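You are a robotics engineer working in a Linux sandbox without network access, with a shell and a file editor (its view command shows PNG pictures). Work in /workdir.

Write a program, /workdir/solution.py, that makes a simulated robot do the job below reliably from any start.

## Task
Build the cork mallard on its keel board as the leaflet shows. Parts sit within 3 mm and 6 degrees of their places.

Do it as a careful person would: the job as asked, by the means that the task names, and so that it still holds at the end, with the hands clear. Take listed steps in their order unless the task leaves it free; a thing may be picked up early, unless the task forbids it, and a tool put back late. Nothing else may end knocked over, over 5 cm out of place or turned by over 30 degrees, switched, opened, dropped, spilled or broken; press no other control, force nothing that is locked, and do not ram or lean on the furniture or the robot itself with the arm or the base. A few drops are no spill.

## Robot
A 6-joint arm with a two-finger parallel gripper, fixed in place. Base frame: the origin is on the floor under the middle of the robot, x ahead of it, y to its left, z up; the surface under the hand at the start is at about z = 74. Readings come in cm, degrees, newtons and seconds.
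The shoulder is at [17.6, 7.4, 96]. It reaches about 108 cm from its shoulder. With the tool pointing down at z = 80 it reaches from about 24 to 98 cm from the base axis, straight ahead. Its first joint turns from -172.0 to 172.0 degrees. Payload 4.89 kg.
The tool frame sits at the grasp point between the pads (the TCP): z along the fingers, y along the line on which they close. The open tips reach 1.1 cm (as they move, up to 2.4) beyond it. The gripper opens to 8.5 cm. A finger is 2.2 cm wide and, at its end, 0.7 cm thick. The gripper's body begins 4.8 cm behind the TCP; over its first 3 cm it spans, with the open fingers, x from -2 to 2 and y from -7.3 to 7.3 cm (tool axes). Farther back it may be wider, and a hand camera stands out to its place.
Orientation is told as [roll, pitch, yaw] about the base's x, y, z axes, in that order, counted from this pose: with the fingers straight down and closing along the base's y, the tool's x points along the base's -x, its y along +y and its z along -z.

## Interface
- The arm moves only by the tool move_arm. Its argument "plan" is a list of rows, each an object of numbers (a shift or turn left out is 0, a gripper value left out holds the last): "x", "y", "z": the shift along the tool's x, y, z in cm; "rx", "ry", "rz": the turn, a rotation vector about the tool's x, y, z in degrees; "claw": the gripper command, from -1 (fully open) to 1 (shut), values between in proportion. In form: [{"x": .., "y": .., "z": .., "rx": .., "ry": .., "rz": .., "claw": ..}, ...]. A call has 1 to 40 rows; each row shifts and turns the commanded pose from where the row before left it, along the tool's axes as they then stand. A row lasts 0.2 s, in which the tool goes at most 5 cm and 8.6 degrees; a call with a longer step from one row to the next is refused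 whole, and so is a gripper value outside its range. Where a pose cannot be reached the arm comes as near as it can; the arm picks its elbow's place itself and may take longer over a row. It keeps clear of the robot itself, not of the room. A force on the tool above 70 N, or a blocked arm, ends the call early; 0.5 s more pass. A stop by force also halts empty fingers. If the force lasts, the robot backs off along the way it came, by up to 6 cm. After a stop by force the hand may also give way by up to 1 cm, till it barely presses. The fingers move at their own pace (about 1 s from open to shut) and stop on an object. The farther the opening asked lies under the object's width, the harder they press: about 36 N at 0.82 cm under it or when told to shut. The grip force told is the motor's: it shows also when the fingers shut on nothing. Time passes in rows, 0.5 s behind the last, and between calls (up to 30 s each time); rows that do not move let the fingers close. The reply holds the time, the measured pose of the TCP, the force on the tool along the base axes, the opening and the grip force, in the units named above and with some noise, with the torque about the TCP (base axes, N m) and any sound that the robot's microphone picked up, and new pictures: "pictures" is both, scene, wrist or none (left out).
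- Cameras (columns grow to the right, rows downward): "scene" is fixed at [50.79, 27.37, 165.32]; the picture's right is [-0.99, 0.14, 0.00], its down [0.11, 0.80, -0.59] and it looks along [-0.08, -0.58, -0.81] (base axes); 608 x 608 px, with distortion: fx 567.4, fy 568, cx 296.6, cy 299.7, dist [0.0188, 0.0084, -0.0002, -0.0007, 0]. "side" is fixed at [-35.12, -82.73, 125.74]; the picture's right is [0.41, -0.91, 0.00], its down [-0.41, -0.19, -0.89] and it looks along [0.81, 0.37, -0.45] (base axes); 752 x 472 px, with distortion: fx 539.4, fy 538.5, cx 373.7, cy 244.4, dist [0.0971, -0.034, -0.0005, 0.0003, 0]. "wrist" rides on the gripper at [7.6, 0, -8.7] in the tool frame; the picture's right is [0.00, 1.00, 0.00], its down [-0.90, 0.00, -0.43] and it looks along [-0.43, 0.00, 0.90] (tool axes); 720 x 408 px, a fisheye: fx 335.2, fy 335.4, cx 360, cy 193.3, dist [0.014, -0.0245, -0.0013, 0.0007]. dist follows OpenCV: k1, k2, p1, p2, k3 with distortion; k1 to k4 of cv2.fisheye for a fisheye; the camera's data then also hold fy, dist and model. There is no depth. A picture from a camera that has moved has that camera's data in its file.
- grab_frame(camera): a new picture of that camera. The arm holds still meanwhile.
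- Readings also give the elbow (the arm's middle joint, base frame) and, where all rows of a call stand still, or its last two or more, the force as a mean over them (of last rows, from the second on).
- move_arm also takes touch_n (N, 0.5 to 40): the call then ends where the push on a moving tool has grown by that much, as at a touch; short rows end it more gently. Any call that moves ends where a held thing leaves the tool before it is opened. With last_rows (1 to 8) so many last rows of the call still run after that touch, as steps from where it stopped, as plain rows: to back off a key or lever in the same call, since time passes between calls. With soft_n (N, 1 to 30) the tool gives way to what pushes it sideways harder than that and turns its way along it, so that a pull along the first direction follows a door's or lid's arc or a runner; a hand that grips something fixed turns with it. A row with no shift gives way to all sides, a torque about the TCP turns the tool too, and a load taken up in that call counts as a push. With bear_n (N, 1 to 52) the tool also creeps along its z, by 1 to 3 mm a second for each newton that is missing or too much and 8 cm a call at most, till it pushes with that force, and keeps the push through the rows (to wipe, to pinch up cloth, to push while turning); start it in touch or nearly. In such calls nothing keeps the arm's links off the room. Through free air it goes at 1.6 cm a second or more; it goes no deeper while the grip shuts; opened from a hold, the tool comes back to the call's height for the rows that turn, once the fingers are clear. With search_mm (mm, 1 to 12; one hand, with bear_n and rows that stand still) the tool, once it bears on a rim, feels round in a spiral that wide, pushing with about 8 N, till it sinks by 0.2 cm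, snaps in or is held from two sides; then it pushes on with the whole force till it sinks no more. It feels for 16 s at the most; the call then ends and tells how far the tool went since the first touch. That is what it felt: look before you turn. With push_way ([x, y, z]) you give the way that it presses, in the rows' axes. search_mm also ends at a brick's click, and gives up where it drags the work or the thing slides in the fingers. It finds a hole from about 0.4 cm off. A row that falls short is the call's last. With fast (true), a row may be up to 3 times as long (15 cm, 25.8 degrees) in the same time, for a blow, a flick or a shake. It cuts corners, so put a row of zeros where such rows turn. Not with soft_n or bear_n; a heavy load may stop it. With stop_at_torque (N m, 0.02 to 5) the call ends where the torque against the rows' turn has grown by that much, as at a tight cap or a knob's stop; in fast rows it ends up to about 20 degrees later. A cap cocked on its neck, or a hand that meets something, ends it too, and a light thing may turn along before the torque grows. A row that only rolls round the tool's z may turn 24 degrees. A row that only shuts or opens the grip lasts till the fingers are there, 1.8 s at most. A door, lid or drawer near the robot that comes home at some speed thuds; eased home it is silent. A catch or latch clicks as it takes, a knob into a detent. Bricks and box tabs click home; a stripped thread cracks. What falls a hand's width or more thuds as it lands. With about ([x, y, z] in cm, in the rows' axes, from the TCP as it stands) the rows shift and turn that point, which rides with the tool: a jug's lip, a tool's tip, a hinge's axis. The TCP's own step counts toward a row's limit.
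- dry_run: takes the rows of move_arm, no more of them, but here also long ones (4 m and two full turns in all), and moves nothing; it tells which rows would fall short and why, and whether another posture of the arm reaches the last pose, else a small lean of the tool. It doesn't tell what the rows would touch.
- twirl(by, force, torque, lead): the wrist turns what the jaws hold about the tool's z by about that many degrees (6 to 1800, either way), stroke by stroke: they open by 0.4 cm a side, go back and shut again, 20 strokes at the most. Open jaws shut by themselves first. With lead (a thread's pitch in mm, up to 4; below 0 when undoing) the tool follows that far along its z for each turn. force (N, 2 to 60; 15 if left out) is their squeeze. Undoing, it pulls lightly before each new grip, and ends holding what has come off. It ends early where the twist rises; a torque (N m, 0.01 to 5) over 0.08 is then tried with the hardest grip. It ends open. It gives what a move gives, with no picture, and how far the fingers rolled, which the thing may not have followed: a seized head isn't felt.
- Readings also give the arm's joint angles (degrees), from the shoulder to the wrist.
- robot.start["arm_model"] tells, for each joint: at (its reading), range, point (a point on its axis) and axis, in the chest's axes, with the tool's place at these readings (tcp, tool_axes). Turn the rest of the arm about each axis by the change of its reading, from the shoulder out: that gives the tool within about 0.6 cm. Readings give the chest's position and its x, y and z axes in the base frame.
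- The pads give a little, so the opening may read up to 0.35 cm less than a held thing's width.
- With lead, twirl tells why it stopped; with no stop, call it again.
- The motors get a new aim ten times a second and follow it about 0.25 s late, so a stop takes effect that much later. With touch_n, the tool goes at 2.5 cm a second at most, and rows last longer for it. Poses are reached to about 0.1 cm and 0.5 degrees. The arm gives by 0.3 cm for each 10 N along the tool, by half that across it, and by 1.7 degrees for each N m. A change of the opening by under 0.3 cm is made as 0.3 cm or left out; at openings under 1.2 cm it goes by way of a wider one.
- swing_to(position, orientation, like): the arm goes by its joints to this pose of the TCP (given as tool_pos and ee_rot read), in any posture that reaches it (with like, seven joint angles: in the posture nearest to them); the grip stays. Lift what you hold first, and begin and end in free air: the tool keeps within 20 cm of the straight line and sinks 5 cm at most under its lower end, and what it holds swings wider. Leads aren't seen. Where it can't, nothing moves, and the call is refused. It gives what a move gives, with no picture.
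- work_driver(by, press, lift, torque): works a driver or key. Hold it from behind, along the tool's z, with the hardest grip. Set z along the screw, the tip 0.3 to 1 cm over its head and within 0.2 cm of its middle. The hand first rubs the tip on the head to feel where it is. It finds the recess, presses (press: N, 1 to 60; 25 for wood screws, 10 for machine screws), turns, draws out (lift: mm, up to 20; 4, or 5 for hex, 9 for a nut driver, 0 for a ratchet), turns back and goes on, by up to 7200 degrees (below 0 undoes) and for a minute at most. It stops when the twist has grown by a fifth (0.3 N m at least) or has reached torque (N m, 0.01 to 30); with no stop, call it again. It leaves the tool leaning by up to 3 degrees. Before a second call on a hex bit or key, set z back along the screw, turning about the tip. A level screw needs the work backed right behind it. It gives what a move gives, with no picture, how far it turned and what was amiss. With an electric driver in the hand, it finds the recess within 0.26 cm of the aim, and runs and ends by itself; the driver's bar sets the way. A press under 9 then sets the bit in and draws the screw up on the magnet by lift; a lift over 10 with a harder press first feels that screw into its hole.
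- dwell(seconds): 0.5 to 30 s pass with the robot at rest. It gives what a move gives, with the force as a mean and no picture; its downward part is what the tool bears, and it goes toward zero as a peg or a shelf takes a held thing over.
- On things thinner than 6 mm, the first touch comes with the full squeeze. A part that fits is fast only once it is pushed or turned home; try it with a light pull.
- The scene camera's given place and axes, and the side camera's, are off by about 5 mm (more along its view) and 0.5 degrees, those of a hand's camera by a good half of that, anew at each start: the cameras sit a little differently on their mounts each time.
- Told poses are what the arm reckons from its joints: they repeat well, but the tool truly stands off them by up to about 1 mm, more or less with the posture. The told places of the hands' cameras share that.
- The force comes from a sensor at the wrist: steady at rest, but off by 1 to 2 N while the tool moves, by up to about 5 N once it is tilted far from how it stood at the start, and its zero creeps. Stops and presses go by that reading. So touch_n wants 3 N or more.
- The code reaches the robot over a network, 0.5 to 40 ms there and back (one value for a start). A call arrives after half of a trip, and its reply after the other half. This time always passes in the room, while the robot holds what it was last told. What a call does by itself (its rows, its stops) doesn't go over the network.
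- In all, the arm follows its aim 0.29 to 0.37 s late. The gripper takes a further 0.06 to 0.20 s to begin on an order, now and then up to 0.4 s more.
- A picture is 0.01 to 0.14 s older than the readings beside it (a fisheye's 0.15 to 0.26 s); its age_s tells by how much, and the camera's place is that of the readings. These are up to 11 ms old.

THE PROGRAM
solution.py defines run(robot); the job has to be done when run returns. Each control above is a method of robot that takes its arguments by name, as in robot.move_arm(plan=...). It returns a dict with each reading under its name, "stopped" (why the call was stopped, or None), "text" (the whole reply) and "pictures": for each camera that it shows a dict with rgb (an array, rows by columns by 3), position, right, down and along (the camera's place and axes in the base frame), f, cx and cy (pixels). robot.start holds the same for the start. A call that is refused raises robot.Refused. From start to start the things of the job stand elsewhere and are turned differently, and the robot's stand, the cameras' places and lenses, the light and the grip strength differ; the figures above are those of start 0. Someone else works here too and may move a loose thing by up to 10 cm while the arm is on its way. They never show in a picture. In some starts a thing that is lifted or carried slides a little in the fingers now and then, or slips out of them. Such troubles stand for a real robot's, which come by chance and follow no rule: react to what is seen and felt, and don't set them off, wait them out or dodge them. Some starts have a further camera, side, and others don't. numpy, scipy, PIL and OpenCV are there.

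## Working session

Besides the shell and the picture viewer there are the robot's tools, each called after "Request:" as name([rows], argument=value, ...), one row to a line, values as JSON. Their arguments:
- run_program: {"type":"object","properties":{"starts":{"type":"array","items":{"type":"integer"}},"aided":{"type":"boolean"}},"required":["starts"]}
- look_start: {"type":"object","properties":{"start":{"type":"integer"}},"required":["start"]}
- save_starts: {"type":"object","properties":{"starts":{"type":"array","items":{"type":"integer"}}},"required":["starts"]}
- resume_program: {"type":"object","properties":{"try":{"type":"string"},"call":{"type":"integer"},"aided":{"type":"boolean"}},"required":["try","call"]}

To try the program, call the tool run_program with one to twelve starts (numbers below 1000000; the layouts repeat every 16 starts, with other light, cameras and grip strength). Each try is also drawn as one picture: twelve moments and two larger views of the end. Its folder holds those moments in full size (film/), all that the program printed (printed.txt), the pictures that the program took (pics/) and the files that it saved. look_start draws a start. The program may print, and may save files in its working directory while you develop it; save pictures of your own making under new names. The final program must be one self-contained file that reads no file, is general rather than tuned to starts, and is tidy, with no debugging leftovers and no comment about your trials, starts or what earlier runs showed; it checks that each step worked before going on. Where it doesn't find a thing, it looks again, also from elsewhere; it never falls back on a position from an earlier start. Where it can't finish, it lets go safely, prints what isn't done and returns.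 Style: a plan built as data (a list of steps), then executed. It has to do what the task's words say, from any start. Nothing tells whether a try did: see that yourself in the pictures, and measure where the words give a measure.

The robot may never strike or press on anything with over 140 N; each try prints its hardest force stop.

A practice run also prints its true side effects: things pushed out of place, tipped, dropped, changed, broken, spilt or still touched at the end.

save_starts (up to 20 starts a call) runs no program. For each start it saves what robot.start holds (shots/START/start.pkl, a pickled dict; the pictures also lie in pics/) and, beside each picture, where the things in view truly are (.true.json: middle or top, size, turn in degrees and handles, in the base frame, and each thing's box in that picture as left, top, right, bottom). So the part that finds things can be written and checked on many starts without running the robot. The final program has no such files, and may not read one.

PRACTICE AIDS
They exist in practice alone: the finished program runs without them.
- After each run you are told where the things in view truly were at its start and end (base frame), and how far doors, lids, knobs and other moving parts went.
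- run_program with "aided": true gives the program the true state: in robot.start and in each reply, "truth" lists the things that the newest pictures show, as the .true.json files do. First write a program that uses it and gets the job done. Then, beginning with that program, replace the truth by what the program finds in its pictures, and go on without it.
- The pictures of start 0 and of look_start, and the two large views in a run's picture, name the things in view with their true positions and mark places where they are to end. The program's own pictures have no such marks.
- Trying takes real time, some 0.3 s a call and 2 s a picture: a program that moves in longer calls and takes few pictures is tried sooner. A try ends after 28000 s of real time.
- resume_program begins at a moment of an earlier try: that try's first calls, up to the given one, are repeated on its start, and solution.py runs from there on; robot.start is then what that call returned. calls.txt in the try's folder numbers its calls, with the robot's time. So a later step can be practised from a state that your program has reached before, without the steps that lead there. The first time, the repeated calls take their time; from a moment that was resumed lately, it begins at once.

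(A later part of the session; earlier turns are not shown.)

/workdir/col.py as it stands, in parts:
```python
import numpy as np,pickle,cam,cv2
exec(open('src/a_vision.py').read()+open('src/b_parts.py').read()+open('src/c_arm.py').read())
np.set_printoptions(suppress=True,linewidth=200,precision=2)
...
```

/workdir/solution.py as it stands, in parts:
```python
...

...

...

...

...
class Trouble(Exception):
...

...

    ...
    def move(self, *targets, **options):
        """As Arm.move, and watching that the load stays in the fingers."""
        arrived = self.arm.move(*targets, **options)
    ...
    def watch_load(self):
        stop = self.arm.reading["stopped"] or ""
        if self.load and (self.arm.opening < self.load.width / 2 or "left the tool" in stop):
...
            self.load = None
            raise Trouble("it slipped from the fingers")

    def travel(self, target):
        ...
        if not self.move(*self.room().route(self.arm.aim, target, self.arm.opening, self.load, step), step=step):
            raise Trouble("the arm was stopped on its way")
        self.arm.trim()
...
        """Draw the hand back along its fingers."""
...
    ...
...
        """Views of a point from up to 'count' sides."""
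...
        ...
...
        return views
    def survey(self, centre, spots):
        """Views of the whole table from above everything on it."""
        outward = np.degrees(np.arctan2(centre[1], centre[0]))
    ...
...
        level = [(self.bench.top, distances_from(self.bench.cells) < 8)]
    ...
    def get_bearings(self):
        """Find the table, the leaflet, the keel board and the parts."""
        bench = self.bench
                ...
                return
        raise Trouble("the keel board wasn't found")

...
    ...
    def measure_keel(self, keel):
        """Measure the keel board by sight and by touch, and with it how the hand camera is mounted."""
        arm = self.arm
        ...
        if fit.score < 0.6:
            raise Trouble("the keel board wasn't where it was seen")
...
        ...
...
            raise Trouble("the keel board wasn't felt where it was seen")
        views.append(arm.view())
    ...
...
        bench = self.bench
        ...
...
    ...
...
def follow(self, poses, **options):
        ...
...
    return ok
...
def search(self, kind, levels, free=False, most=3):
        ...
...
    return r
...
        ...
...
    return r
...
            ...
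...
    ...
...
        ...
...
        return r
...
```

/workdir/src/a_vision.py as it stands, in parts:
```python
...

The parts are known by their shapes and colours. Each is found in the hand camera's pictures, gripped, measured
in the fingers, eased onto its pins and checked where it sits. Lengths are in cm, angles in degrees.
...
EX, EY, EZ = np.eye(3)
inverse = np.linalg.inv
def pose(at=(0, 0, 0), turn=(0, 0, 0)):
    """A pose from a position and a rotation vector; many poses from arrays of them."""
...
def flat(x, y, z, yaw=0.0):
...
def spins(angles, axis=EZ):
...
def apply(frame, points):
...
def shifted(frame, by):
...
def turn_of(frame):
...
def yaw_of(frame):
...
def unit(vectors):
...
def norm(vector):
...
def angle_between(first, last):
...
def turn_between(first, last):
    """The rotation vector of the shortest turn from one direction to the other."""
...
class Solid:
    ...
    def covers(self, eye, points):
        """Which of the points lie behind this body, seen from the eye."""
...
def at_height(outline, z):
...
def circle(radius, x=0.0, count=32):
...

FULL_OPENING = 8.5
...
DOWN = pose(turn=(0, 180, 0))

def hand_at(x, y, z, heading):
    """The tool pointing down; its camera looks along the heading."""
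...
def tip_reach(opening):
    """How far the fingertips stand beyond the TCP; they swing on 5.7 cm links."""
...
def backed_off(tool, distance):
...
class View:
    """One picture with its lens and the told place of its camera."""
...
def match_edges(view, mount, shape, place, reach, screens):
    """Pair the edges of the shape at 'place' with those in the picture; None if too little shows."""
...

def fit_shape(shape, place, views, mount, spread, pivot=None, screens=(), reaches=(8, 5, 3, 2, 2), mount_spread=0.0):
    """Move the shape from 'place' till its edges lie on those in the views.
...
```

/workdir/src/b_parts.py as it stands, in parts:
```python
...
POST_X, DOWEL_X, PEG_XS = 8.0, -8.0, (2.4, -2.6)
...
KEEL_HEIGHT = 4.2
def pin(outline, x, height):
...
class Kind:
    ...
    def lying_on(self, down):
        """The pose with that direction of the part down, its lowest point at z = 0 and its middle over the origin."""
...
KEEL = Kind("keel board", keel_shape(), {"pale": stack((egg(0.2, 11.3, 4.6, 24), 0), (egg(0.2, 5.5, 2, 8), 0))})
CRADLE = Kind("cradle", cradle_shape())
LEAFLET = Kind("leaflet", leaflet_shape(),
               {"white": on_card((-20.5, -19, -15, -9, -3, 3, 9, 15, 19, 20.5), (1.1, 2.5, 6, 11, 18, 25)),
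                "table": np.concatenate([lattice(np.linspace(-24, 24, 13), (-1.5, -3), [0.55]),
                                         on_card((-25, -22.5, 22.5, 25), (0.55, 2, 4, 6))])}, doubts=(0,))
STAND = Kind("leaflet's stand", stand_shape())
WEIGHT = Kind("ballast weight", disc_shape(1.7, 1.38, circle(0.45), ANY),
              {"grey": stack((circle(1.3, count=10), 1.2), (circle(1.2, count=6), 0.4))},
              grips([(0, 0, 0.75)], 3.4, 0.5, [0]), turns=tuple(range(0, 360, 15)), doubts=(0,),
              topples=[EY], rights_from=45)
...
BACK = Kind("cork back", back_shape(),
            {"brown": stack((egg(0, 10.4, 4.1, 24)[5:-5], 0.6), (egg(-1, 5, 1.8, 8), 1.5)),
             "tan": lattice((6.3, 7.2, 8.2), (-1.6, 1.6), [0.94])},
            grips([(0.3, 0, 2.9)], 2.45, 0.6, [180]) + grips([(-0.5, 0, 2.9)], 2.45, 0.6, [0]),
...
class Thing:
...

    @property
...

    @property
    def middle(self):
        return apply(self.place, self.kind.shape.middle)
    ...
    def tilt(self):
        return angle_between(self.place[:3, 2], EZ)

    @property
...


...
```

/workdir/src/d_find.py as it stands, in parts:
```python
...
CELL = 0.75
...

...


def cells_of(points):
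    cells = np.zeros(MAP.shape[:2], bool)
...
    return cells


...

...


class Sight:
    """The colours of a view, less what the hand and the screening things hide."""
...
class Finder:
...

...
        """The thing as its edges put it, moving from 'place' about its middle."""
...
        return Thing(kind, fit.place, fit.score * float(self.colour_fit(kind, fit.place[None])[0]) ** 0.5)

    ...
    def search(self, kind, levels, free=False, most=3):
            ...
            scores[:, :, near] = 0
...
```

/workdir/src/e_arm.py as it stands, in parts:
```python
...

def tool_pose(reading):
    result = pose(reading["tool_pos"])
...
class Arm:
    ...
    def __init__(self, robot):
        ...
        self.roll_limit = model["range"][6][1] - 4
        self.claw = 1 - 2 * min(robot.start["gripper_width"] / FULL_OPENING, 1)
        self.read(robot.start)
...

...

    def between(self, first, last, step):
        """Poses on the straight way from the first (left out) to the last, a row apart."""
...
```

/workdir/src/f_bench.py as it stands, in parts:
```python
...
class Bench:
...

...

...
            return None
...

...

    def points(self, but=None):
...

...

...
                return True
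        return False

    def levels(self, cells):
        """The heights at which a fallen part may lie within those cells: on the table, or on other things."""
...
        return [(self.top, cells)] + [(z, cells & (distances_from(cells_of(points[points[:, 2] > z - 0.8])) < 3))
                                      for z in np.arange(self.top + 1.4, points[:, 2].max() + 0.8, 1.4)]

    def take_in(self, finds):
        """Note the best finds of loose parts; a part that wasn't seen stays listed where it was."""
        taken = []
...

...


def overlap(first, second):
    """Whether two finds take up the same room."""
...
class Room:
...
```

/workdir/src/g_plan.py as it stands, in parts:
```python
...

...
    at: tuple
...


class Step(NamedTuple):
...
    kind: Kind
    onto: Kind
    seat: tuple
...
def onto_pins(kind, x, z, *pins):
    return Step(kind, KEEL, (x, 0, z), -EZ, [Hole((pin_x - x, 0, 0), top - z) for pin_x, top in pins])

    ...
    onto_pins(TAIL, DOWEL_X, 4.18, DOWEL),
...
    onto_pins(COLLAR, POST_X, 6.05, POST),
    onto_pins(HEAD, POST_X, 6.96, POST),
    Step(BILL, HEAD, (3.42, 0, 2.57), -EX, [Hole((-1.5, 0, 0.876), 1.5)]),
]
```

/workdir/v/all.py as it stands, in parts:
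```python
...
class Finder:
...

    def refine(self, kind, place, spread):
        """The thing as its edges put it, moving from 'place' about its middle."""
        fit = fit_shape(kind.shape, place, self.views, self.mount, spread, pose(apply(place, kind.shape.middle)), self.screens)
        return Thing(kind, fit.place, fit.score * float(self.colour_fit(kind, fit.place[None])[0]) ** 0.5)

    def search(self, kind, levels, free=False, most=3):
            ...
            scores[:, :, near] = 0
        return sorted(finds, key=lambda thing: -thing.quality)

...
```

```bash
cd /workdir && python - <<'EOF'
import re
def sub(path, old, new, count=1):
    s=open(path).read()
    assert old in s,(path,old)
    open(path,'w').write(s.replace(old,new,count))
sub('src/a_vision.py','FULL_OPENING = 8.5\n','FULL_OPENING = 8.5\nHAND_CAMERA = (7.6, 0.0, -8.7)\n')
sub('src/g_plan.py','onto_pins(BACK, 0, 5.17, POST),','onto_pins(BACK, 0, 5.17, POST, DOWEL),')
sub('src/b_parts.py','''        return angle_between(self.place[:3, 2], EZ)
''','''        return angle_between(self.place[:3, 2], EZ)

    @property
    def heights(self):
        return apply(self.place, self.kind.shape.corners)[:, 2]
''')
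sub('src/d_find.py','''    def refine(self, kind, place, spread):
        """The thing as its edges put it, moving from 'place' about its middle."""
        fit = fit_shape(kind.shape, place, self.views, self.mount, spread, pose(apply(place, kind.shape.middle)), self.screens)
''','''    def refine(self, kind, place, spread, **options):
        """The thing as its edges put it, moving from 'place' about its middle."""
        rough = Thing(kind, place)
        fit = fit_shape(kind.shape, place, self.views, self.mount, spread, pose(rough.middle),
                        higher_than(rough, self.screens), **options)
''')
sub('src/d_find.py','''class Sight:''','''def higher_than(thing, others):
    return [other for other in others if other.heights.max() > thing.heights.max()]


class Sight:''')
sub('src/d_find.py','''def cells_of(points):
    cells = np.zeros(MAP.shape[:2], bool)
    cells[tuple(np.clip(np.round((points[:, :2] - MAP[0, 0]) / CELL).astype(int), 0, len(MAP) - 1).T)] = True
    return cells
''','''def map_index(points):
    return tuple(np.moveaxis(np.clip(np.round((points[..., :2] - MAP[0, 0]) / CELL).astype(int), 0, len(MAP) - 1), -1, 0))


def cells_of(points):
    cells = np.zeros(MAP.shape[:2], bool)
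    cells[map_index(points)] = True
    return cells
''')
s=open('src/f_bench.py').read()
a=s.index('    def latest(self, kind):');b=s.index('def overlap(')
s=s[:a]+'''    def seats(self, step):
        """The poses in which the step's part is in its place."""
        base = [thing for thing in self.built if thing.kind is step.onto][-1]
        return base.place @ pose(step.seat) @ spins(step.kind.turns)

    def next_part(self, kind):
        """The loose part of that kind to see to next: one that is lost comes first. None if one isn't listed."""
        listed = [thing for thing in self.loose if thing.kind is kind]
        if len(listed) < self.wanted.count(kind):
            return None
        return max(listed, key=lambda thing: (thing.lost, thing.quality))

    def stands_flat(self, thing):
        return thing.tilt < 4 and abs(thing.heights.min() - self.top) < 0.4

    def points(self, but=None):
        return skins_of([thing for thing in self.standing + self.loose if thing is not but])

    def ground_below(self, point):
        """Where something that falls from the point comes down."""
        points = skins_of(self.built)
        return np.array([*point[:2], points[np.linalg.norm(points[:, :2] - point[:2], axis=1) < 2, 2].max(initial=self.top)])

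    def levels(self, cells):
        """The heights at which a fallen part may lie within those cells: on the table, or on other things."""
        points = skins_of(self.built + [thing for thing in self.loose if not thing.lost])
        return [(self.top, cells)] + [(z, cells & (distances_from(cells_of(points[points[:, 2] > z - 0.8])) < 3))
                                      for z in np.arange(self.top + 1.4, points[:, 2].max() + 0.8, 1.4)]

    def take_in(self, finds):
        """Note the best finds of loose parts; a part that wasn't seen stays listed where it was."""
        taken = []
        for thing in best_first(finds) + best_first(self.loose):
            alike = sum(other.kind is thing.kind for other in taken)
            if alike < self.wanted.count(thing.kind) and (thing.lost or not any(overlap(thing, other) for other in taken)):
                taken.append(thing)
        self.loose = taken

    def add_to_duck(self, part):
        self.loose = [thing for thing in self.loose if thing is not part]
        self.wanted.remove(part.kind)
        self.built.append(part)


def skins_of(things):
    return np.concatenate([np.zeros((0, 3))] + [apply(thing.place, thing.kind.shape.skin) for thing in things])


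'''+s[b:]
open('src/f_bench.py','w').write(s)
sub('src/b_parts.py','''    @property
    def middle(self):''','''    @property
    def lost(self):
        return self.quality == 0

    @property
    def middle(self):''')
open('src/b_parts.py','a').write('''

def best_first(things, least=0.0):
    return sorted((thing for thing in things if thing.quality >= least), key=lambda thing: -thing.quality)
''')
sub('src/d_find.py','return sorted(finds, key=lambda thing: -thing.quality)','return best_first(finds)')
EOF
cat > src/h_choose.py <<'EOF'


# ---------------------------------------------------------------- choosing grips and places to set things down

GRIP_PLAY = 1.6  # how much wider than a part the fingers open to take it
RELEASE_PLAY = 1.0
APPROACH = 4.0
LOOK_BACK = 6.0  # how far behind a grip the hand stands to look at the part
HOVER = 1.3  # how far before its first pin a part is held and measured
MOST_LEAN = 56.0


class Grasp(NamedTuple):
    tool: np.ndarray
    load: Load
    cost: float


class Landing(NamedTuple):
    """How to let go of a part: the tool's pose, and how the part will then lie."""
    tool: np.ndarray
    place: np.ndarray
    cost: float


def grasps_of(part, grips, pitches, rolls, table):
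    """The ways to take the part that keep the hand off the table, the most natural first."""
    turn, pitch, roll, slide, share = np.array(list(itertools.product(
        part.kind.turns, pitches, rolls, (0, -0.5, 0.5), (1, 0.6)))).T
    found = []
    for number, grip in enumerate(grips):
        reach = np.column_stack([slide, 0 * slide, share * grip.depth - tip_reach(grip.width)])
        tools = part.place @ spins(turn) @ grip.frame @ spins(pitch, EY) @ spins(roll, EX) @ pose(reach)
        lean = angle_between(tools[:, :3, 2], -EZ)
        costs = lean / 15 + np.abs(pitch) / 30 + np.abs(roll) / 4 + 3 * np.abs(slide) + 3 * (1 - share)
        costs += 4 * np.abs(tools[:, 2, 1]) + 0.25 * number
        usable = lean < MOST_LEAN
        for opening in (grip.width, grip.width + GRIP_PLAY):
            usable[usable] = lowest_of_hand(tools[usable], opening) > table + 0.12
        found += [Grasp(tool, Load(part, hold, grip.width), cost) for tool, hold, cost
                  in zip(tools[usable], inverse(tools[usable]) @ part.place, costs[usable])]
    return sorted(found, key=lambda grasp: grasp.cost)


def landings_of(load):
    """The ways to set the load down over the origin, upright or at least more so than it lay, the best first."""
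    kind, tool = load.part.kind, inverse(load.hold)
    found = []
    for down in [-EZ, *kind.topples]:
        tilt = angle_between(down, -EZ)
        if tilt > max(load.part.tilt - 25, 1):
            continue
        toward_tool = turn_between(down, tool[:3, 2])
        for slant in np.unique(np.minimum(np.array([0, 0.5, 1]) * kind.rights_from, norm(toward_tool))):
            held = kind.lying_on(apply(pose(turn=slant * unit(toward_tool)), down)) @ tool
            drop = max(0.15 - lowest_of_hand(held, load.width + RELEASE_PLAY), 0)
            lean = norm(toward_tool) - slant
            if lean < MOST_LEAN + 8 and drop < 0.8:
                found.append(Landing(shifted(held, drop * EZ), kind.lying_on(down),
                                     lean / 15 + slant / 15 + 3 * drop + tilt / 15))
    return sorted(found, key=lambda landing: landing.cost)


def cheapest(options, added_cost):
    """Of options sorted by their own cost, the one that costs least with the added cost; None if that is endless."""
    best, least = None, np.inf
    for option in options:
        if option.cost >= least:
            break
        cost = option.cost + added_cost(option)
        if cost < least:
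            best, least = option, cost
    return best


class Chooser:
    """Weighs the ways to handle the part of a step, with the things as they now lie."""

    def __init__(self, arm, bench, step, part, failed=()):
        self.arm, self.bench, self.step, self.part, self.failed = arm, bench, step, part, failed
        self.room = Room(arm, bench, part)

    def least_gap(self, tools, opening):
        """The hand's room at these poses; below zero if one is out of reach."""
        if not all(self.arm.reaches(tool) for tool in tools):
            return -1.0
        return min(self.room.gap(tool, opening) for tool in tools)

    def taking_cost(self, grasp):
        tools = [backed_off(grasp.tool, distance) for distance in (0, 2, APPROACH, LOOK_BACK)]
        gap = self.least_gap(tools, grasp.load.width + GRIP_PLAY)
        if gap < 0.05:
            return np.inf
        repeats = sum(norm(tool[:3, 3] - grasp.tool[:3, 3]) < 1.2 and norm(turn_of(inverse(tool) @ grasp.tool)) < 20
                      for tool in self.failed)
        return 4 * max(0.7 - gap, 0) + 2 * repeats + self.arm.turning(grasp.tool) / 1800

    def seats(self, load):
        """The seats at which the load, held as it is, can be fitted; each with what that costs."""
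        for seat in self.bench.seats(self.step):
            tool = seat @ inverse(load.hold)
            hover = shifted(tool, -(self.step.holes[0].mouth + HOVER) * seat[:3, :3] @ self.step.way)
            gap = self.least_gap([tool, hover, backed_off(tool, 2)], load.width + RELEASE_PLAY)
            if gap > 0.05 and angle_between(tool[:3, 2], -EZ) < 30:
                above = self.room.gap(backed_off(tool, 0.6), load.width + RELEASE_PLAY)
                yield seat, self.arm.turning(tool) / 1800 - min(above, 0.8)

    def fitting_grasp(self, part):
        """A grasp by which the part can be taken from where it lies and fitted, or None."""
        def added_cost(grasp):
            cost = self.taking_cost(grasp)
            return cost if cost < np.inf and next(self.seats(grasp.load), None) else np.inf

        return cheapest(grasps_of(part, part.kind.grips, (0, -8, 8, -16, 16), [0], self.bench.top), added_cost)

    def fetching_grasp(self, part):
        """A grasp by which the part can be moved and set more upright, or None."""
        def added_cost(grasp):
            cost = self.taking_cost(grasp)
            return cost + min([landing.cost for landing in landings_of(grasp.load)] + [np.inf]) if cost < np.inf else cost

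        grips = [*part.kind.grips, *part.kind.spare_grips]
        return cheapest(grasps_of(part, grips, range(-180, 180, 10), (0, -8, 8, -15, 15), self.bench.top), added_cost)

    def landing(self, load):
        """Where and how to set the load down: on a free patch of the table, and so that it can then be fitted."""
        kind = load.part.kind
        free = np.minimum(distances_from(cells_of(self.room.points)), distances_from(~self.bench.cells) - 2)
        spots = at_height(MAP[::4, ::4][free[::4, ::4] > 3], self.bench.top)
        distances = np.linalg.norm(spots - self.arm.aim[:3, 3], axis=1)
        options = []
        for landing in landings_of(load)[:3]:
            for spin in spins(range(0, 360, 30)):
                outline = apply(spin @ landing.place, np.concatenate([kind.shape.corners, kind.marks]))
                gaps = free[map_index(spots[:, None] + outline)].min(1)
                costs = landing.cost + distances / 40 + np.maximum(6 - gaps, 0) / 3
                options += [Landing(frame @ landing.tool, frame @ landing.place, cost)
                            for frame, cost in zip(pose(spots[gaps > 1.5]) @ spin, costs[gaps > 1.5])]

        def added_cost(landing):
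            tools = [landing.tool, shifted(landing.tool, APPROACH * EZ), backed_off(landing.tool, LOOK_BACK)]
            part = Thing(kind, landing.place)
            if (self.arm.spare(landing.tool) < 5 or self.least_gap(tools, load.width + GRIP_PLAY) < 1
                    or self.bench.stands_flat(part) and not self.fitting_grasp(part)):
                return np.inf
            return self.arm.turning(landing.tool) / 1800

        return cheapest(sorted(options, key=lambda landing: landing.cost), added_cost)
EOF
git mv 2>/dev/null; mv src/h_build.py old/h_build_half.py
cat > src/i_work.py <<'EOF'


# ---------------------------------------------------------------- moving about and looking

class Trouble(Exception):
    """A try at something went wrong."""


class Worker:
    """Moves the hand clear of things, looks about, and keeps the bench's list up to date."""

    SURVEY_HEIGHT = 32.0
    # Places to look from (ahead, to the left, heading), counted from the keel board as seen from the base.
    SURVEYS = [[(-10, 25, -12), (-10, 0, 0), (-10, -25, 12)], [(4, -30, 70), (2, 0, 150), (4, 30, -70), (-24, 0, 0)]]
    WIDE_REACHES = (24, 16, 10, 6, 4, 3, 2, 2)

    def __init__(self, robot, kinds):
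        self.robot = robot
        self.arm = Arm(robot)
        self.bench = Bench(kinds)
        self.mount = np.zeros(6)
        self.load = None

    def room(self):
        return Room(self.arm, self.bench, self.load and self.load.part)

    def move(self, *targets, **options):
        """As Arm.move, and watching that the load stays in the fingers."""
        arrived = self.arm.move(*targets, **options)
        self.watch_load()
        return arrived

    def watch_load(self):
        stop = self.arm.reading["stopped"] or ""
        if self.load and (self.arm.opening < self.load.width / 2 or "left the tool" in stop):
            self.load.part.place, self.load.part.quality = self.arm.tool @ self.load.hold, 0.0
            self.load = None
            raise Trouble("it slipped from the fingers")

    def travel(self, target):
        step = 3.0 if self.load else 4.5
        if not self.move(*self.room().route(self.arm.aim, target, self.arm.opening, self.load, step), step=step):
            raise Trouble("the arm was stopped on its way")
        self.arm.trim()

    def withdraw(self):
        """Draw the hand back along its fingers."""
        self.move(self.arm.within_reach(backed_off(self.arm.aim, LOOK_BACK)), step=2.0)

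    def look_from(self, tool):
        self.travel(tool)
        self.arm.set_opening(FULL_OPENING)
        return self.arm.view()

    def look_round(self, point, distance, count=3):
        """Views of a point from up to 'count' sides."""
        arm, room, views = self.arm, self.room(), []
        sideways = unit(np.cross(point - arm.base, EZ))
        spots = [(pose(point, lean * sideways) @ hand_at(0, 0, distance + farther, heading), lean / 15 + farther / 4)
                 for farther in (0, 5, 10, 15) for lean in (0, 15, 30, 45) for heading in range(0, 360, 30)]
        spots = [(tool, cost + 5 * self.bench.hides(point, apply(tool, HAND_CAMERA)))
                 for tool, cost in spots if arm.reaches(tool)]
        for _ in range(count):
            for tool, _ in sorted(spots, key=lambda spot: spot[1] + arm.turning(spot[0]) / 360):
                if (all(norm(apply(tool, HAND_CAMERA) - view.told[:3, 3]) > 10 for view in views)
                        and room.gap(tool, FULL_OPENING) > 1.2 and room.height(tool, FULL_OPENING) > 3):
                    views.append(self.look_from(tool))
                    break
        if not views:
            raise Trouble("there is no room to look at it")
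        return views

    def survey(self, centre, spots):
        """Views of the whole table from above everything on it."""
        outward = np.degrees(np.arctan2(centre[1], centre[0]))
        frame = flat(*centre[:2], self.bench.top + self.SURVEY_HEIGHT, outward)
        tools = [self.arm.within_reach(frame @ hand_at(x, y, 0, heading)) for x, y, heading in spots]
        if norm(tools[0][:3, 3] - self.arm.aim[:3, 3]) > norm(tools[-1][:3, 3] - self.arm.aim[:3, 3]):
            tools.reverse()
        return [self.look_from(tool) for tool in tools if self.arm.reaches(tool)]

    def finder(self, views):
        return Finder(views, self.mount, self.bench.standing)

    def take_stock(self, finder, finds=()):
        """Note the given finds and the upright parts that the finder sees."""
        level = [(self.bench.top, distances_from(self.bench.cells) < 8)]
        upright = [thing for kind in dict.fromkeys(self.bench.wanted) for thing in finder.search(kind, level)]
        self.bench.take_in(best_first([*finds, *upright], 0.35))

    def get_bearings(self):
        """Find the table, the leaflet, the keel board and the parts."""
        bench = self.bench
        finder = Finder([View(self.robot.grab_frame(camera="scene")["pictures"]["scene"])], self.mount)
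        cells = finder.table_cells(bench.top)
        self.place_leaflet(finder, cells)
        keel = self.seek_keel(finder, cells)
        centre = keel[:3, 3] if keel is not None else MAP[cells].mean(0) if cells.any() else self.arm.aim[:3, 3]
        self.move(shifted(self.arm.aim, EZ * max(bench.top + self.SURVEY_HEIGHT - self.arm.aim[2, 3], 0)))
        views = []
        for spots in self.SURVEYS:
            views += self.survey(centre, spots)
            finder = Finder(views, self.mount)
            bench.cells = finder.table_cells(bench.top)
            self.place_leaflet(finder, bench.cells)
            keel = self.seek_keel(finder, bench.cells)
            if keel is not None:
                self.stand_keel(keel)
                views += self.measure_keel(keel)
                self.place_leaflet(Finder(views, self.mount), bench.cells)
                self.take_stock(self.finder(views))
                return
        raise Trouble("the keel board wasn't found")

    def place_leaflet(self, finder, cells):
        """Find the leaflet, whose stand the arm has to keep clear of, or measure it anew."""
        if self.bench.leaflet:
            finds = [finder.refine(LEAFLET, self.bench.leaflet[0].place, (2, 2, 0, 0, 0, 3), reaches=self.WIDE_REACHES)]
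        else:
            finds = finder.search(LEAFLET, [(self.bench.top + LEAFLET.shape.low[2], distances_from(cells) < 20)], most=4)
        if finds and finds[0].quality > 0.4:
            self.bench.leaflet = [Thing(STAND, finds[0].place)]

    def seek_keel(self, finder, cells):
        finds = finder.search(KEEL, [(self.bench.top + KEEL_HEIGHT + KEEL.shape.low[2], cells)])
        return finds[0].place if finds and finds[0].quality > 0.3 else None

    def stand_keel(self, place):
        self.bench.built = [Thing(CRADLE, place), Thing(KEEL, place)]

    def measure_keel(self, keel):
        """Measure the keel board by sight and by touch, and with it how the hand camera is mounted."""
        arm = self.arm
        tools = [next((tool for tool in keel @ hand_at(x, 0, z, heading) @ spins((0, 20, -20)) if arm.reaches(tool)), None)
                 for x, z, heading in ((3, 12, 0), (0, 13, 90), (-3, 12, 180), (0, 13, 270))]
        views = [self.look_from(tool) for tool in sorted((tool for tool in tools if tool is not None), key=arm.roll)]
        fit = fit_shape(KEEL.shape, keel, views, self.mount, (1, 1, 1, 0, 0, 3), reaches=self.WIDE_REACHES, mount_spread=0.5)
        if fit.score < 0.6:
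            raise Trouble("the keel board wasn't where it was seen")
        keel = fit.place
        self.stand_keel(keel)
        touch = min(keel @ hand_at(np.mean(PEG_XS), 0, tip_reach(0), 0) @ spins((180, 0)), key=lambda tool: not arm.reaches(tool))
        self.travel(backed_off(touch, 10))
        arm.set_opening(0)
        self.move(backed_off(touch, 2.5), step=2.0)
        touched = not self.move(backed_off(touch, -1.5), step=0.2, touch_n=4)
        rise = arm.tool[2, 3] - tip_reach(arm.opening) - keel[2, 3]
        self.move(backed_off(touch, 3.5), backed_off(touch, 3.5) @ pose(-2 * EX))
        if not touched or abs(rise) > 1.2:
            raise Trouble("the keel board wasn't felt where it was seen")
        views.append(arm.view())
        fit = fit_shape(KEEL.shape, shifted(keel, rise * EZ), views, fit.mount, (1, 1, 0, 0, 0, 3),
                        reaches=self.WIDE_REACHES[1:], mount_spread=1.0)
        self.mount, self.bench.top = fit.mount, fit.place[2, 3] - KEEL_HEIGHT
        self.stand_keel(fit.place)
        return views

    def check_duck(self):
        """Measure the uppermost large part of the duck anew, and follow the duck if it has shifted."""
        bench = self.bench
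        anchor = [thing for thing in bench.built if thing.kind.shape.radius > 10][-1]
        finder = Finder(self.look_round(anchor.place[:3, 3], 13), self.mount, bench.built[bench.built.index(anchor) + 1:])
        finds = [finder.refine(anchor.kind, anchor.place, (1, 1, 0, 0, 0, 3), reaches=self.WIDE_REACHES[1:])]
        if finds[0].quality < 0.4:
            finds = finder.search(anchor.kind, [(anchor.heights.min(), cells_near(anchor.middle, 15))])
        if not finds or finds[0].quality < 0.4:
            raise Trouble("the duck wasn't found")
        if mismatch(anchor.kind, anchor.place, finds[0].place) > 0.2:
            change = finds[0].place @ inverse(anchor.place)
            for thing in bench.built:
                thing.place = change @ thing.place
EOF
cat > src/j_build.py <<'EOF'


# ---------------------------------------------------------------- building

class Builder(Worker):
    """Carries out the steps of a plan."""

    TRIES = 20
    # Small sideways shifts to try in turn where a hole doesn't take its pin.
    NUDGES = [(0, 0), (0, 0), (-0.13, 0), (0, 0.13), (0, -0.13), (0.13, 0), (-0.18, 0.18), (0.18, -0.18),
              (-0.18, -0.18), (0.18, 0.18)]

    def __init__(self, robot, plan):
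        super().__init__(robot, [step.kind for step in plan])
        self.failed_grasps = []

    def persist(self, name, action, tries):
        """Repeat an action till it runs through without trouble; False if it never does."""
        for _ in range(tries):
            try:
                action()
                return True
            except (Trouble, self.robot.Refused) as trouble:
                print(f"{name}: {trouble}")
        return False

    def carry_out(self, plan):
        """Do the steps in their order, and return those that are left undone."""
        left = list(plan)
        if self.persist("finding the kit", self.get_bearings, 3):
            while left and self.persist(left[0].kind.name, lambda: self.fit(left[0]), self.TRIES):
                print(f"{left.pop(0).kind.name}: in its place")
        if self.load and not self.persist("letting go", lambda: self.load and self.set_down(left[0]), 3):
            self.persist("letting go", self.lower_and_let_go, 1)
        self.persist("clearing away", self.stand_clear, 2)
        return left

    def chooser(self, step, part):
        return Chooser(self.arm, self.bench, step, part, self.failed_grasps)

    def fit(self, step):
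        """One try at a step, from finding the part to seeing it in its place."""
        if self.load:
            self.set_down(step)
            self.check_duck()
        part = self.locate(step)
        if not self.sits(part, step):
            chooser = self.chooser(step, part)
            grasp = chooser.fitting_grasp(part)
            if not grasp:
                self.pick(chooser.fetching_grasp(part))
                self.set_down(step)
                raise Trouble("it had to be laid ready first")
            self.pick(grasp)
            self.insert(step)
            self.let_go()
            self.arm.set_opening(FULL_OPENING)
            seen = self.finder([self.arm.view()]).refine(part.kind, part.place, (0.3, 0.3, 0.1, 1, 1, 2))
            part.place, part.quality = seen.place, seen.quality
            if not self.sits(part, step):
                part.quality = 0.0
                raise Trouble("it isn't seen in its place")
        seat = self.nearest_seat(part, step)
        part.place = seat @ flat(0, 0, 0, yaw_of(inverse(seat) @ part.place))
        self.bench.add_to_duck(part)

    def nearest_seat(self, part, step):
        return min(self.bench.seats(step), key=lambda seat: norm(turn_of(inverse(seat) @ part.place)))

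    def sits(self, part, step):
        seat = self.nearest_seat(part, step)
        turn = turn_of(inverse(seat) @ part.place) * (1, 1, part.kind is not WEIGHT)
        return part.quality > 0.35 and norm(part.middle - apply(seat, part.kind.shape.middle)) < 0.27 and norm(turn) < 4.5

    # ---- finding the part

    def locate(self, step):
        """A part for the step, measured from close by; it may have been moved since it was last seen."""
        bench, kind = self.bench, step.kind
        for _ in range(3):
            guess = bench.next_part(kind)
            if guess is None or guess.lost:
                guess = self.search_for(step, guess)
            if self.sits(guess, step):
                return guess
            guess.quality = 0.0
            chooser = self.chooser(step, guess)
            grasp = bench.stands_flat(guess) and (chooser.fitting_grasp(guess) or chooser.fetching_grasp(guess))
            if grasp:
                finder = self.finder([self.look_from(backed_off(grasp.tool, LOOK_BACK))])
                finds = finder.search(kind, [(bench.top, cells_near(guess.middle, 12))], most=2)
            else:
                finder = self.finder(self.look_round(guess.middle, 9))
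                finds = finder.search(kind, bench.levels(cells_near(guess.middle, 4)), free=True, most=1)
            finds = best_first(finds, 0.45)
            bench.take_in(finds)
            for part in finds:
                if part in bench.loose and norm(part.middle - guess.middle) < 2.5:
                    return part
        raise Trouble("it wasn't found where it seemed to be")

    def search_for(self, step, lost):
        """Seek a part that may lie any way: round where it was lost, then over the whole table."""
        bench, kind = self.bench, step.kind
        for spots in [None] * bool(lost) + self.SURVEYS:
            if spots:
                views, cells = self.survey(bench.built[0].middle, spots), distances_from(bench.cells) < 5
            else:
                views, cells = self.look_round(bench.ground_below(lost.middle) + EZ, 18), cells_near(lost.middle, 25)
            finder = self.finder(views)
            seated = finder.refine(kind, bench.seats(step)[0], (0.3, 0.3, 0.3, 2, 2, 3))
            self.take_stock(finder, [seated, *finder.search(kind, bench.levels(cells), free=True)])
            part = bench.next_part(kind)
            if part and not part.lost:
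                return next((thing for thing in bench.loose if thing.kind is kind and self.sits(thing, step)), part)
        raise Trouble("it wasn't found")

    # ---- taking and leaving

    def pick(self, grasp):
        if not grasp:
            raise Trouble("there is no room to take it")
        arm, part = self.arm, grasp.load.part
        arm.set_opening(grasp.load.width + GRIP_PLAY)
        self.travel(backed_off(grasp.tool, APPROACH))
        arrived = self.move(grasp.tool, step=0.5, touch_n=6)
        if arrived:
            arm.set_opening(0)
        if not arrived or abs(arm.opening - grasp.load.width) > min(0.7, grasp.load.width / 2):
            self.failed_grasps.append(grasp.tool)
            part.quality = 0.0
            arm.set_opening(grasp.load.width + GRIP_PLAY)
            self.withdraw()
            raise Trouble("the fingers didn't close on it" if arrived else "the fingers met something")
        self.load = Load(part, inverse(arm.tool) @ part.place, arm.opening)
        self.measure_load()

    def measure_load(self):
        """See how the load now lies in the fingers."""
        arm, load = self.arm, self.load
        view = arm.view()
        self.watch_load()
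        tips = arm.tool @ pose((0, 0, tip_reach(arm.opening) - 0.5))
        held = Thing(load.part.kind, arm.tool @ load.hold)
        screens = higher_than(held, self.bench.built)

        def fit_from(slide, swing):
            start = tips @ pose(slide, swing * EY) @ inverse(tips) @ held.place
            return fit_shape(held.kind.shape, start, [view], self.mount, (0.3, 0.1, 0.08, 2, 2, 3), tips, screens)

        fit = fit_from((0, 0, 0), 0)
        if fit.score < 0.6:
            others = [fit_from((x, 0, z), swing) for x, z in ((0, 0), (0, 0.4), (-0.5, 0), (0.5, 0))
                      for swing in (0, -5, 5, -11, 11)]
            fit = max([fit] + [other for other in others if other.score > fit.score + 0.08], key=lambda one: one.score)
        if fit.score < 0.35:
            raise Trouble("it can't be made out in the fingers")
        self.load = load._replace(hold=inverse(arm.tool) @ fit.place)

    def let_go(self):
        load, self.load = self.load, None
        load.part.place = self.arm.tool @ load.hold
        self.arm.set_opening(self.arm.opening + RELEASE_PLAY)
        self.withdraw()

    def set_down(self, step):
        """Put the load down on the table, as ready for its step as its hold allows."""
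        part = self.load.part
        landing = self.chooser(step, part).landing(self.load)
        if not landing:
            self.lower_and_let_go()
            return
        self.travel(shifted(landing.tool, APPROACH * EZ))
        self.move(shifted(landing.tool, EZ), step=1.0, touch_n=6)
        self.move(landing.tool, step=0.25, touch_n=4)
        self.let_go()
        part.place, part.quality = landing.place, 0.5

    def lower_and_let_go(self):
        """Leave the load on whatever is below it."""
        part, arm = self.load.part, self.arm
        self.move(shifted(arm.aim, -EZ * max(self.room().height(arm.aim, arm.opening, self.load), 0)), step=0.3, touch_n=4)
        self.let_go()
        part.quality = 0.0

    def stand_clear(self):
        height = self.bench.top + self.SURVEY_HEIGHT - self.arm.aim[2, 3]
        self.travel(self.arm.within_reach(shifted(self.arm.aim, EZ * max(height, 0))))

    # ---- fitting

    def insert(self, step):
        """Ease the load onto its pins, one after the other, and on to its seat."""
        seats = list(self.chooser(step, self.load.part).seats(self.load))
        if not seats:
            raise Trouble("it can't be fitted as it is held")
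        seat = min(seats, key=lambda option: option[1])[0]
        way = seat[:3, :3] @ step.way
        clear = step.holes[0].mouth + HOVER
        self.travel(shifted(seat, -clear * way) @ inverse(self.load.hold))
        self.measure_load()
        try:
            for hole in step.holes:
                seat = self.thread(step, seat, hole)
            self.push_home(step, seat)
        except Trouble:
            if self.load:
                self.move(shifted(self.arm.aim, -max(clear - self.left_to_go(step, seat), 0) * way), step=0.5)
            raise

    def left_to_go(self, step, seat, points=None):
        """How far the load, at the hindmost of the given points or of its holes, is from the seat."""
        points = points or [hole.at for hole in step.holes]
        return ((apply(seat, points) - apply(self.arm.tool @ self.load.hold, points)) @ seat[:3, :3] @ step.way).max()

    def line_up(self, step, seat, distance):
        """Bring the load to that distance before the seat, and take out the arm's own error across the way."""
        way = seat[:3, :3] @ step.way
        wanted = shifted(seat, -distance * way)
        target = wanted @ inverse(self.load.hold)
        if not any(True for _ in self.chooser(step, self.load.part).seats(self.load)):
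            raise Trouble("it has shifted too far in the fingers")
        points = [hole.at for hole in step.holes]
        for _ in range(3):
            self.move(target, step=0.3, touch_n=6)
            held = self.arm.tool @ self.load.hold
            if np.linalg.norm(np.cross(apply(wanted, points) - apply(held, points), way), axis=1).max() < 0.06:
                break
            target = wanted @ inverse(held) @ self.arm.aim

    def thread(self, step, seat, hole):
        """Get the hole just onto its pin; returns the seat as it was felt."""
        way = seat[:3, :3] @ step.way
        across = seat[:3, :3] @ np.column_stack([np.cross(step.way, EY), EY])
        for nudge in self.NUDGES:
            tried = shifted(seat, across @ nudge)
            self.line_up(step, tried, hole.mouth + 0.35)
            self.move(shifted(self.arm.aim, 0.9 * way), step=0.15, touch_n=5)
            self.measure_load()
            short = self.left_to_go(step, seat, [hole.at]) - hole.mouth
            if short < -0.3:
                return tried
            self.move(shifted(self.arm.aim, -(0.6 - min(short, 0.3)) * way), step=0.5)
        raise Trouble("it doesn't go onto its pin")

    def push_home(self, step, seat):
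        way = seat[:3, :3] @ step.way
        for _ in range(4):
            self.line_up(step, seat, 0.35)
            touched = not self.move(shifted(self.arm.aim, 0.8 * way), step=0.1, touch_n=4)
            self.measure_load()
            if touched and self.left_to_go(step, seat) < 0.25:
                return
        raise Trouble("it doesn't come to rest on its seat")


def run(robot):
    left = Builder(robot, PLAN).carry_out(PLAN)
    print("Not fitted: " + ", ".join(step.kind.name for step in left) if left else "The mallard is built.")
EOF
python - <<'EOF'
def sub(path, old, new, count=1):
    s=open(path).read()
    assert old in s,(path,old)
    open(path,'w').write(s.replace(old,new,count))
sub('/workdir/src/g_plan.py','''class Step(NamedTuple):
    """Fit a part: its seat on an earlier part, the way it goes there, and its holes, each with the distance from
    the seat at which it meets its pin."""
''','''class Hole(NamedTuple):
    """A hole (or tenon) of a part, and the distance from the seat at which it meets its pin (or socket)."""
    at: tuple
    mouth: float


class Step(NamedTuple):
    """Fit a part: its seat on an earlier part, the way it goes there, and its holes in the order that they engage."""
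''')
sub('/workdir/src/g_plan.py','[((pin_x - x, 0, 0), top - z) for','[Hole((pin_x - x, 0, 0), top - z) for')
sub('/workdir/src/g_plan.py','[((-1.5, 0, 0.876), 1.5)]','[Hole((-1.5, 0, 0.876), 1.5)]')
sub('/workdir/src/e_arm.py','''    def between(self''','''    def turning(self, tool):
        """How far the hand has to turn to get to that pose."""
        return abs(self.heading(tool)[0] - self.heading(self.aim)[0])

    def between(self''')
sub('/workdir/src/f_bench.py','''    def levels(self''','''    def hides(self, point, eye):
        """Whether the duck or the leaflet stands between the eye and the point."""
        for thing in self.standing:
            own_eye, own_point = apply(inverse(thing.place), [eye, point])
            if any(solid.covers(own_eye, own_point[None])[0] for solid in thing.kind.shape.solids):
                return True
        return False

    def levels(self''')
sub('/workdir/src/f_bench.py','''def overlap(''','''def mismatch(kind, first, last):
    """How far any corner of a part moves from one place to the other."""
    return np.linalg.norm(apply(first, kind.shape.corners) - apply(last, kind.shape.corners), axis=1).max()


def overlap(''')
EOF
cat > dev.py <<'EOF'


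# ======== development logging
import time as _time, pickle as _pickle
np.set_printoptions(suppress=True, linewidth=220, precision=2)
_T0 = _time.process_time()
def _P(T): return f'{np.round(T[:3,3],2)} {np.round(turn_of(T),1)}'
def _overlay(name, view, mount, things, screens=()):
    im = np.ascontiguousarray(np.clip(view.rgb, 0, 255).astype(np.uint8)[:, :, ::-1])
    S = 1.5
    im = cv2.resize(im, None, fx=S, fy=S, interpolation=cv2.INTER_CUBIC)
    for t in things:
        m = match_edges(view, mount, t.kind.shape, t.place, 3, screens)
        if m is None: continue
        for q, o, w in zip(m.pixels - m.offset[:, None] * m.outward, m.offset, m.weight):
            col = (0, 0, 255) if w < .1 else (0, 255, 0) if abs(o) < .7 else (255, 0, 255)
            cv2.circle(im, tuple(np.round(((q + .5) * S - .5) * 16).astype(int)), 16, col, -1, cv2.LINE_AA, 4)
    _overlay.n += 1
    cv2.putText(im, f'{_overlay.n} {name}', (150, 30), 0, .9, (0, 255, 255), 2)
    cv2.imwrite(f'o{_overlay.n:03d}.jpg', im, [cv2.IMWRITE_JPEG_QUALITY, 85])
    return _overlay.n
_overlay.n = 0
_state = {}
_follow = Arm.follow
def follow(self, poses, **options):
    ok = _follow(self, poses, **options)
    o = self.reading
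    want = poses[-1]
    if 'pictures' not in options or not ok:
        _state['calls'] = _state.get('calls', 0)
        print(f"      m{len(poses):3d} t{o['clock']:.0f} {o['tool_pos']} {o['ee_rot']} d{self.tool[:3,3]-want[:3,3]} {np.round(turn_of(self.tool@inverse(want)),1)} F{self.force} w{o['gripper_width']}",
              options or '', (o['stopped'] or '')[:60], [l for l in o['text'].split('\n') if l.startswith('heard')] or '')
    if abs(self.roll(self.tool) - o['joint angles'][6]) > 3: print('      !! roll', self.roll(self.tool), o['joint angles'])
    return ok
Arm.follow = follow
_view = Arm.view
def view(self):
    v = _view(self); _state['view'] = v
    v.raw = {k: self.reading[k] for k in ('tool_pos', 'ee_rot', 'gripper_width', 'pictures')}
    v.truth = self.reading.get('truth')
    return v
Arm.view = view
_search = Finder.search
def search(self, kind, levels, free=False, most=3):
    t = _time.process_time(); _state['quiet'] = True
    r = _search(self, kind, levels, free, most); _state['quiet'] = False
    n = ''
    if r and (free or len(self.views) == 1 and self.views[0].tool is not None):
        n = [_overlay(kind.name + ' search', v, self.mount, r[:1]) for v in self.views]
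    if free:
        _state['free'] = _state.get('free', 0) + 1
        b = _state['builder']
        _pickle.dump(dict(kind=kind.name, views=[v.raw for v in self.views], truth=[v.truth for v in self.views], mount=self.mount, top=b.bench.top, cells=np.packbits(levels[0][1]),
                          standing=[(t.kind.name, t.place) for t in self.screens], loose=[(t.kind.name, t.place, t.quality) for t in b.bench.loose]), open(f"free{_state['free']:02d}.pkl", 'wb'))
    print(f'    search {kind.name} free={free} views={len(self.views)} {_time.process_time()-t:.1f}s', [f'q{a.quality:.2f} {a.middle} yaw{yaw_of(a.place):.0f} tilt{a.tilt:.0f}' for a in r], n)
    return r
Finder.search = search
_refine = Finder.refine
def refine(self, kind, place, spread, **options):
    r = _refine(self, kind, place, spread, **options)
    if not _state.get('quiet'):
        n = _overlay(kind.name + ' refine', self.views[0], self.mount, [r], higher_than(r, self.screens))
        step = _state.get('step'); b = _state['builder']
        ref = b.nearest_seat(r, step) if step and step.kind is kind else place
        print(f'    refine {kind.name} q{r.quality:.2f} colour{self.colour_fit(kind, r.place[None])[0]:.2f} mid{(r.middle-apply(ref,kind.shape.middle))@ref[:3,:3]} {_P(inverse(ref) @ r.place)} o{n}')
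    return r
Finder.refine = refine
_fit_shape = fit_shape
def fit_shape(*a, **k):
    f = _fit_shape(*a, **k); _state.setdefault('scores', []).append(f.score)
    if k.get('mount_spread'): print('    keel', _P(f.place), round(f.score, 2), f.mount)
    return f
_measure = Builder.measure_load
def measure_load(self):
    before = self.load.hold; _state['scores'] = []
    try: _measure(self)
    finally:
        if self.load:
            held = Thing(self.load.part.kind, self.arm.tool @ self.load.hold)
            n = _overlay(held.kind.name + ' held', _state['view'], self.mount, [held], higher_than(held, self.bench.built))
            seat = self.nearest_seat(held, _state['step']); sc = _state['scores']
            print(f"    held s{sc[0]:.2f}/{max(sc):.2f} change {_P(inverse(before) @ self.load.hold)}", 'seat ' + _P(inverse(seat) @ held.place) if norm(held.middle - seat[:3, 3]) < 14 else '', f'o{n}')
Builder.measure_load = measure_load
_fit = Builder.fit
def fit(self, step):
    _state['step'] = step
    print(f'== {step.kind.name} cpu {_time.process_time()-_T0:.0f}')
    return _fit(self, step)
Builder.fit = fit
def _traced(cls, name):
    inner = getattr(cls, name)
    def outer(self, *a, **k):
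        t = _time.process_time(); r = inner(self, *a, **k)
        t = _time.process_time() - t
        if name.endswith('grasp') and not _state.get('landing') or name == 'landing':
            print(f'    {name} {t:.1f}s', r and f'cost{r.cost:.2f} lean{angle_between(r.tool[:3,2],-EZ):.0f} {r.tool[:3,3]}', r and name != 'landing' and 'grip ' + _P(inverse(r.load.hold) @ DOWN) or '')
        return r
    setattr(cls, name, outer)
for _n in ('fitting_grasp', 'fetching_grasp'): _traced(Chooser, _n)
_landing = Chooser.landing
def landing(self, load):
    _state['landing'] = True
    try: return _landing(self, load)
    finally: _state['landing'] = False
Chooser.landing = landing; _traced(Chooser, 'landing')
_init = Builder.__init__
def init(self, *a):
    _init(self, *a); _state['builder'] = self
Builder.__init__ = init
_run = run
def run(robot):
    _run(robot)
    b = _state['builder']
    if len(b.bench.built) > 1:
        K = b.bench.built[1].place
        print('KEEL', *np.round([*K[:3, 3], yaw_of(K)], 2), 'clock', b.arm.reading['clock'], 'cpu', round(_time.process_time() - _T0))
EOF
cat > mk.sh <<'EOF'
#!/bin/sh
cd /workdir && cat src/[a-z]_*.py "$@" > solution.py && python -c "import solution" && wc -l solution.py
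EOF
chmod +x mk.sh && ./mk.sh dev.py && python - <<'EOF'
import pickle,sys
sys.path.insert(0,'/workdir')
from load import *
st=pickle.load(open('shots/0/start.pkl','rb'))
class R: start=st
a=Arm(R)
print(a.roll(a.tool),st['joint angles'],a.spare(a.tool),st['elbow'])
m,r=a.balls(a.tool);print(m)
b=Bench([]);ro=Room(a,b);print(ro.gap(a.tool,8.5), ro.route(a.tool,shifted(a.tool,(20,0,0)),8.5,None,4.5)[0])
EOF
```

```text
1863 solution.py
-57.562696393681904 [-57.5, 2.5, 0.0, 99.3, 102.0, 90.0, -57.5] 28.773630262355923 [7.6, -1.19, 138.5]
[[ 44.25 -35.22 130.43]
 [ 38.88 -26.78 130.4 ]
 [ 33.23 -30.37 130.4 ]
 [ 27.57 -33.97 130.4 ]
 [ 23.37 -27.36 132.05]
 [ 19.18 -20.75 133.69]
 [ 14.98 -14.14 135.34]
 [ 10.78  -7.54 136.98]]
3.0 [[ -1.     0.     0.    44.29]
 [ -0.     1.    -0.   -35.26]
 [ -0.    -0.    -1.   106.22]
 [  0.     0.     0.     1.  ]]
```

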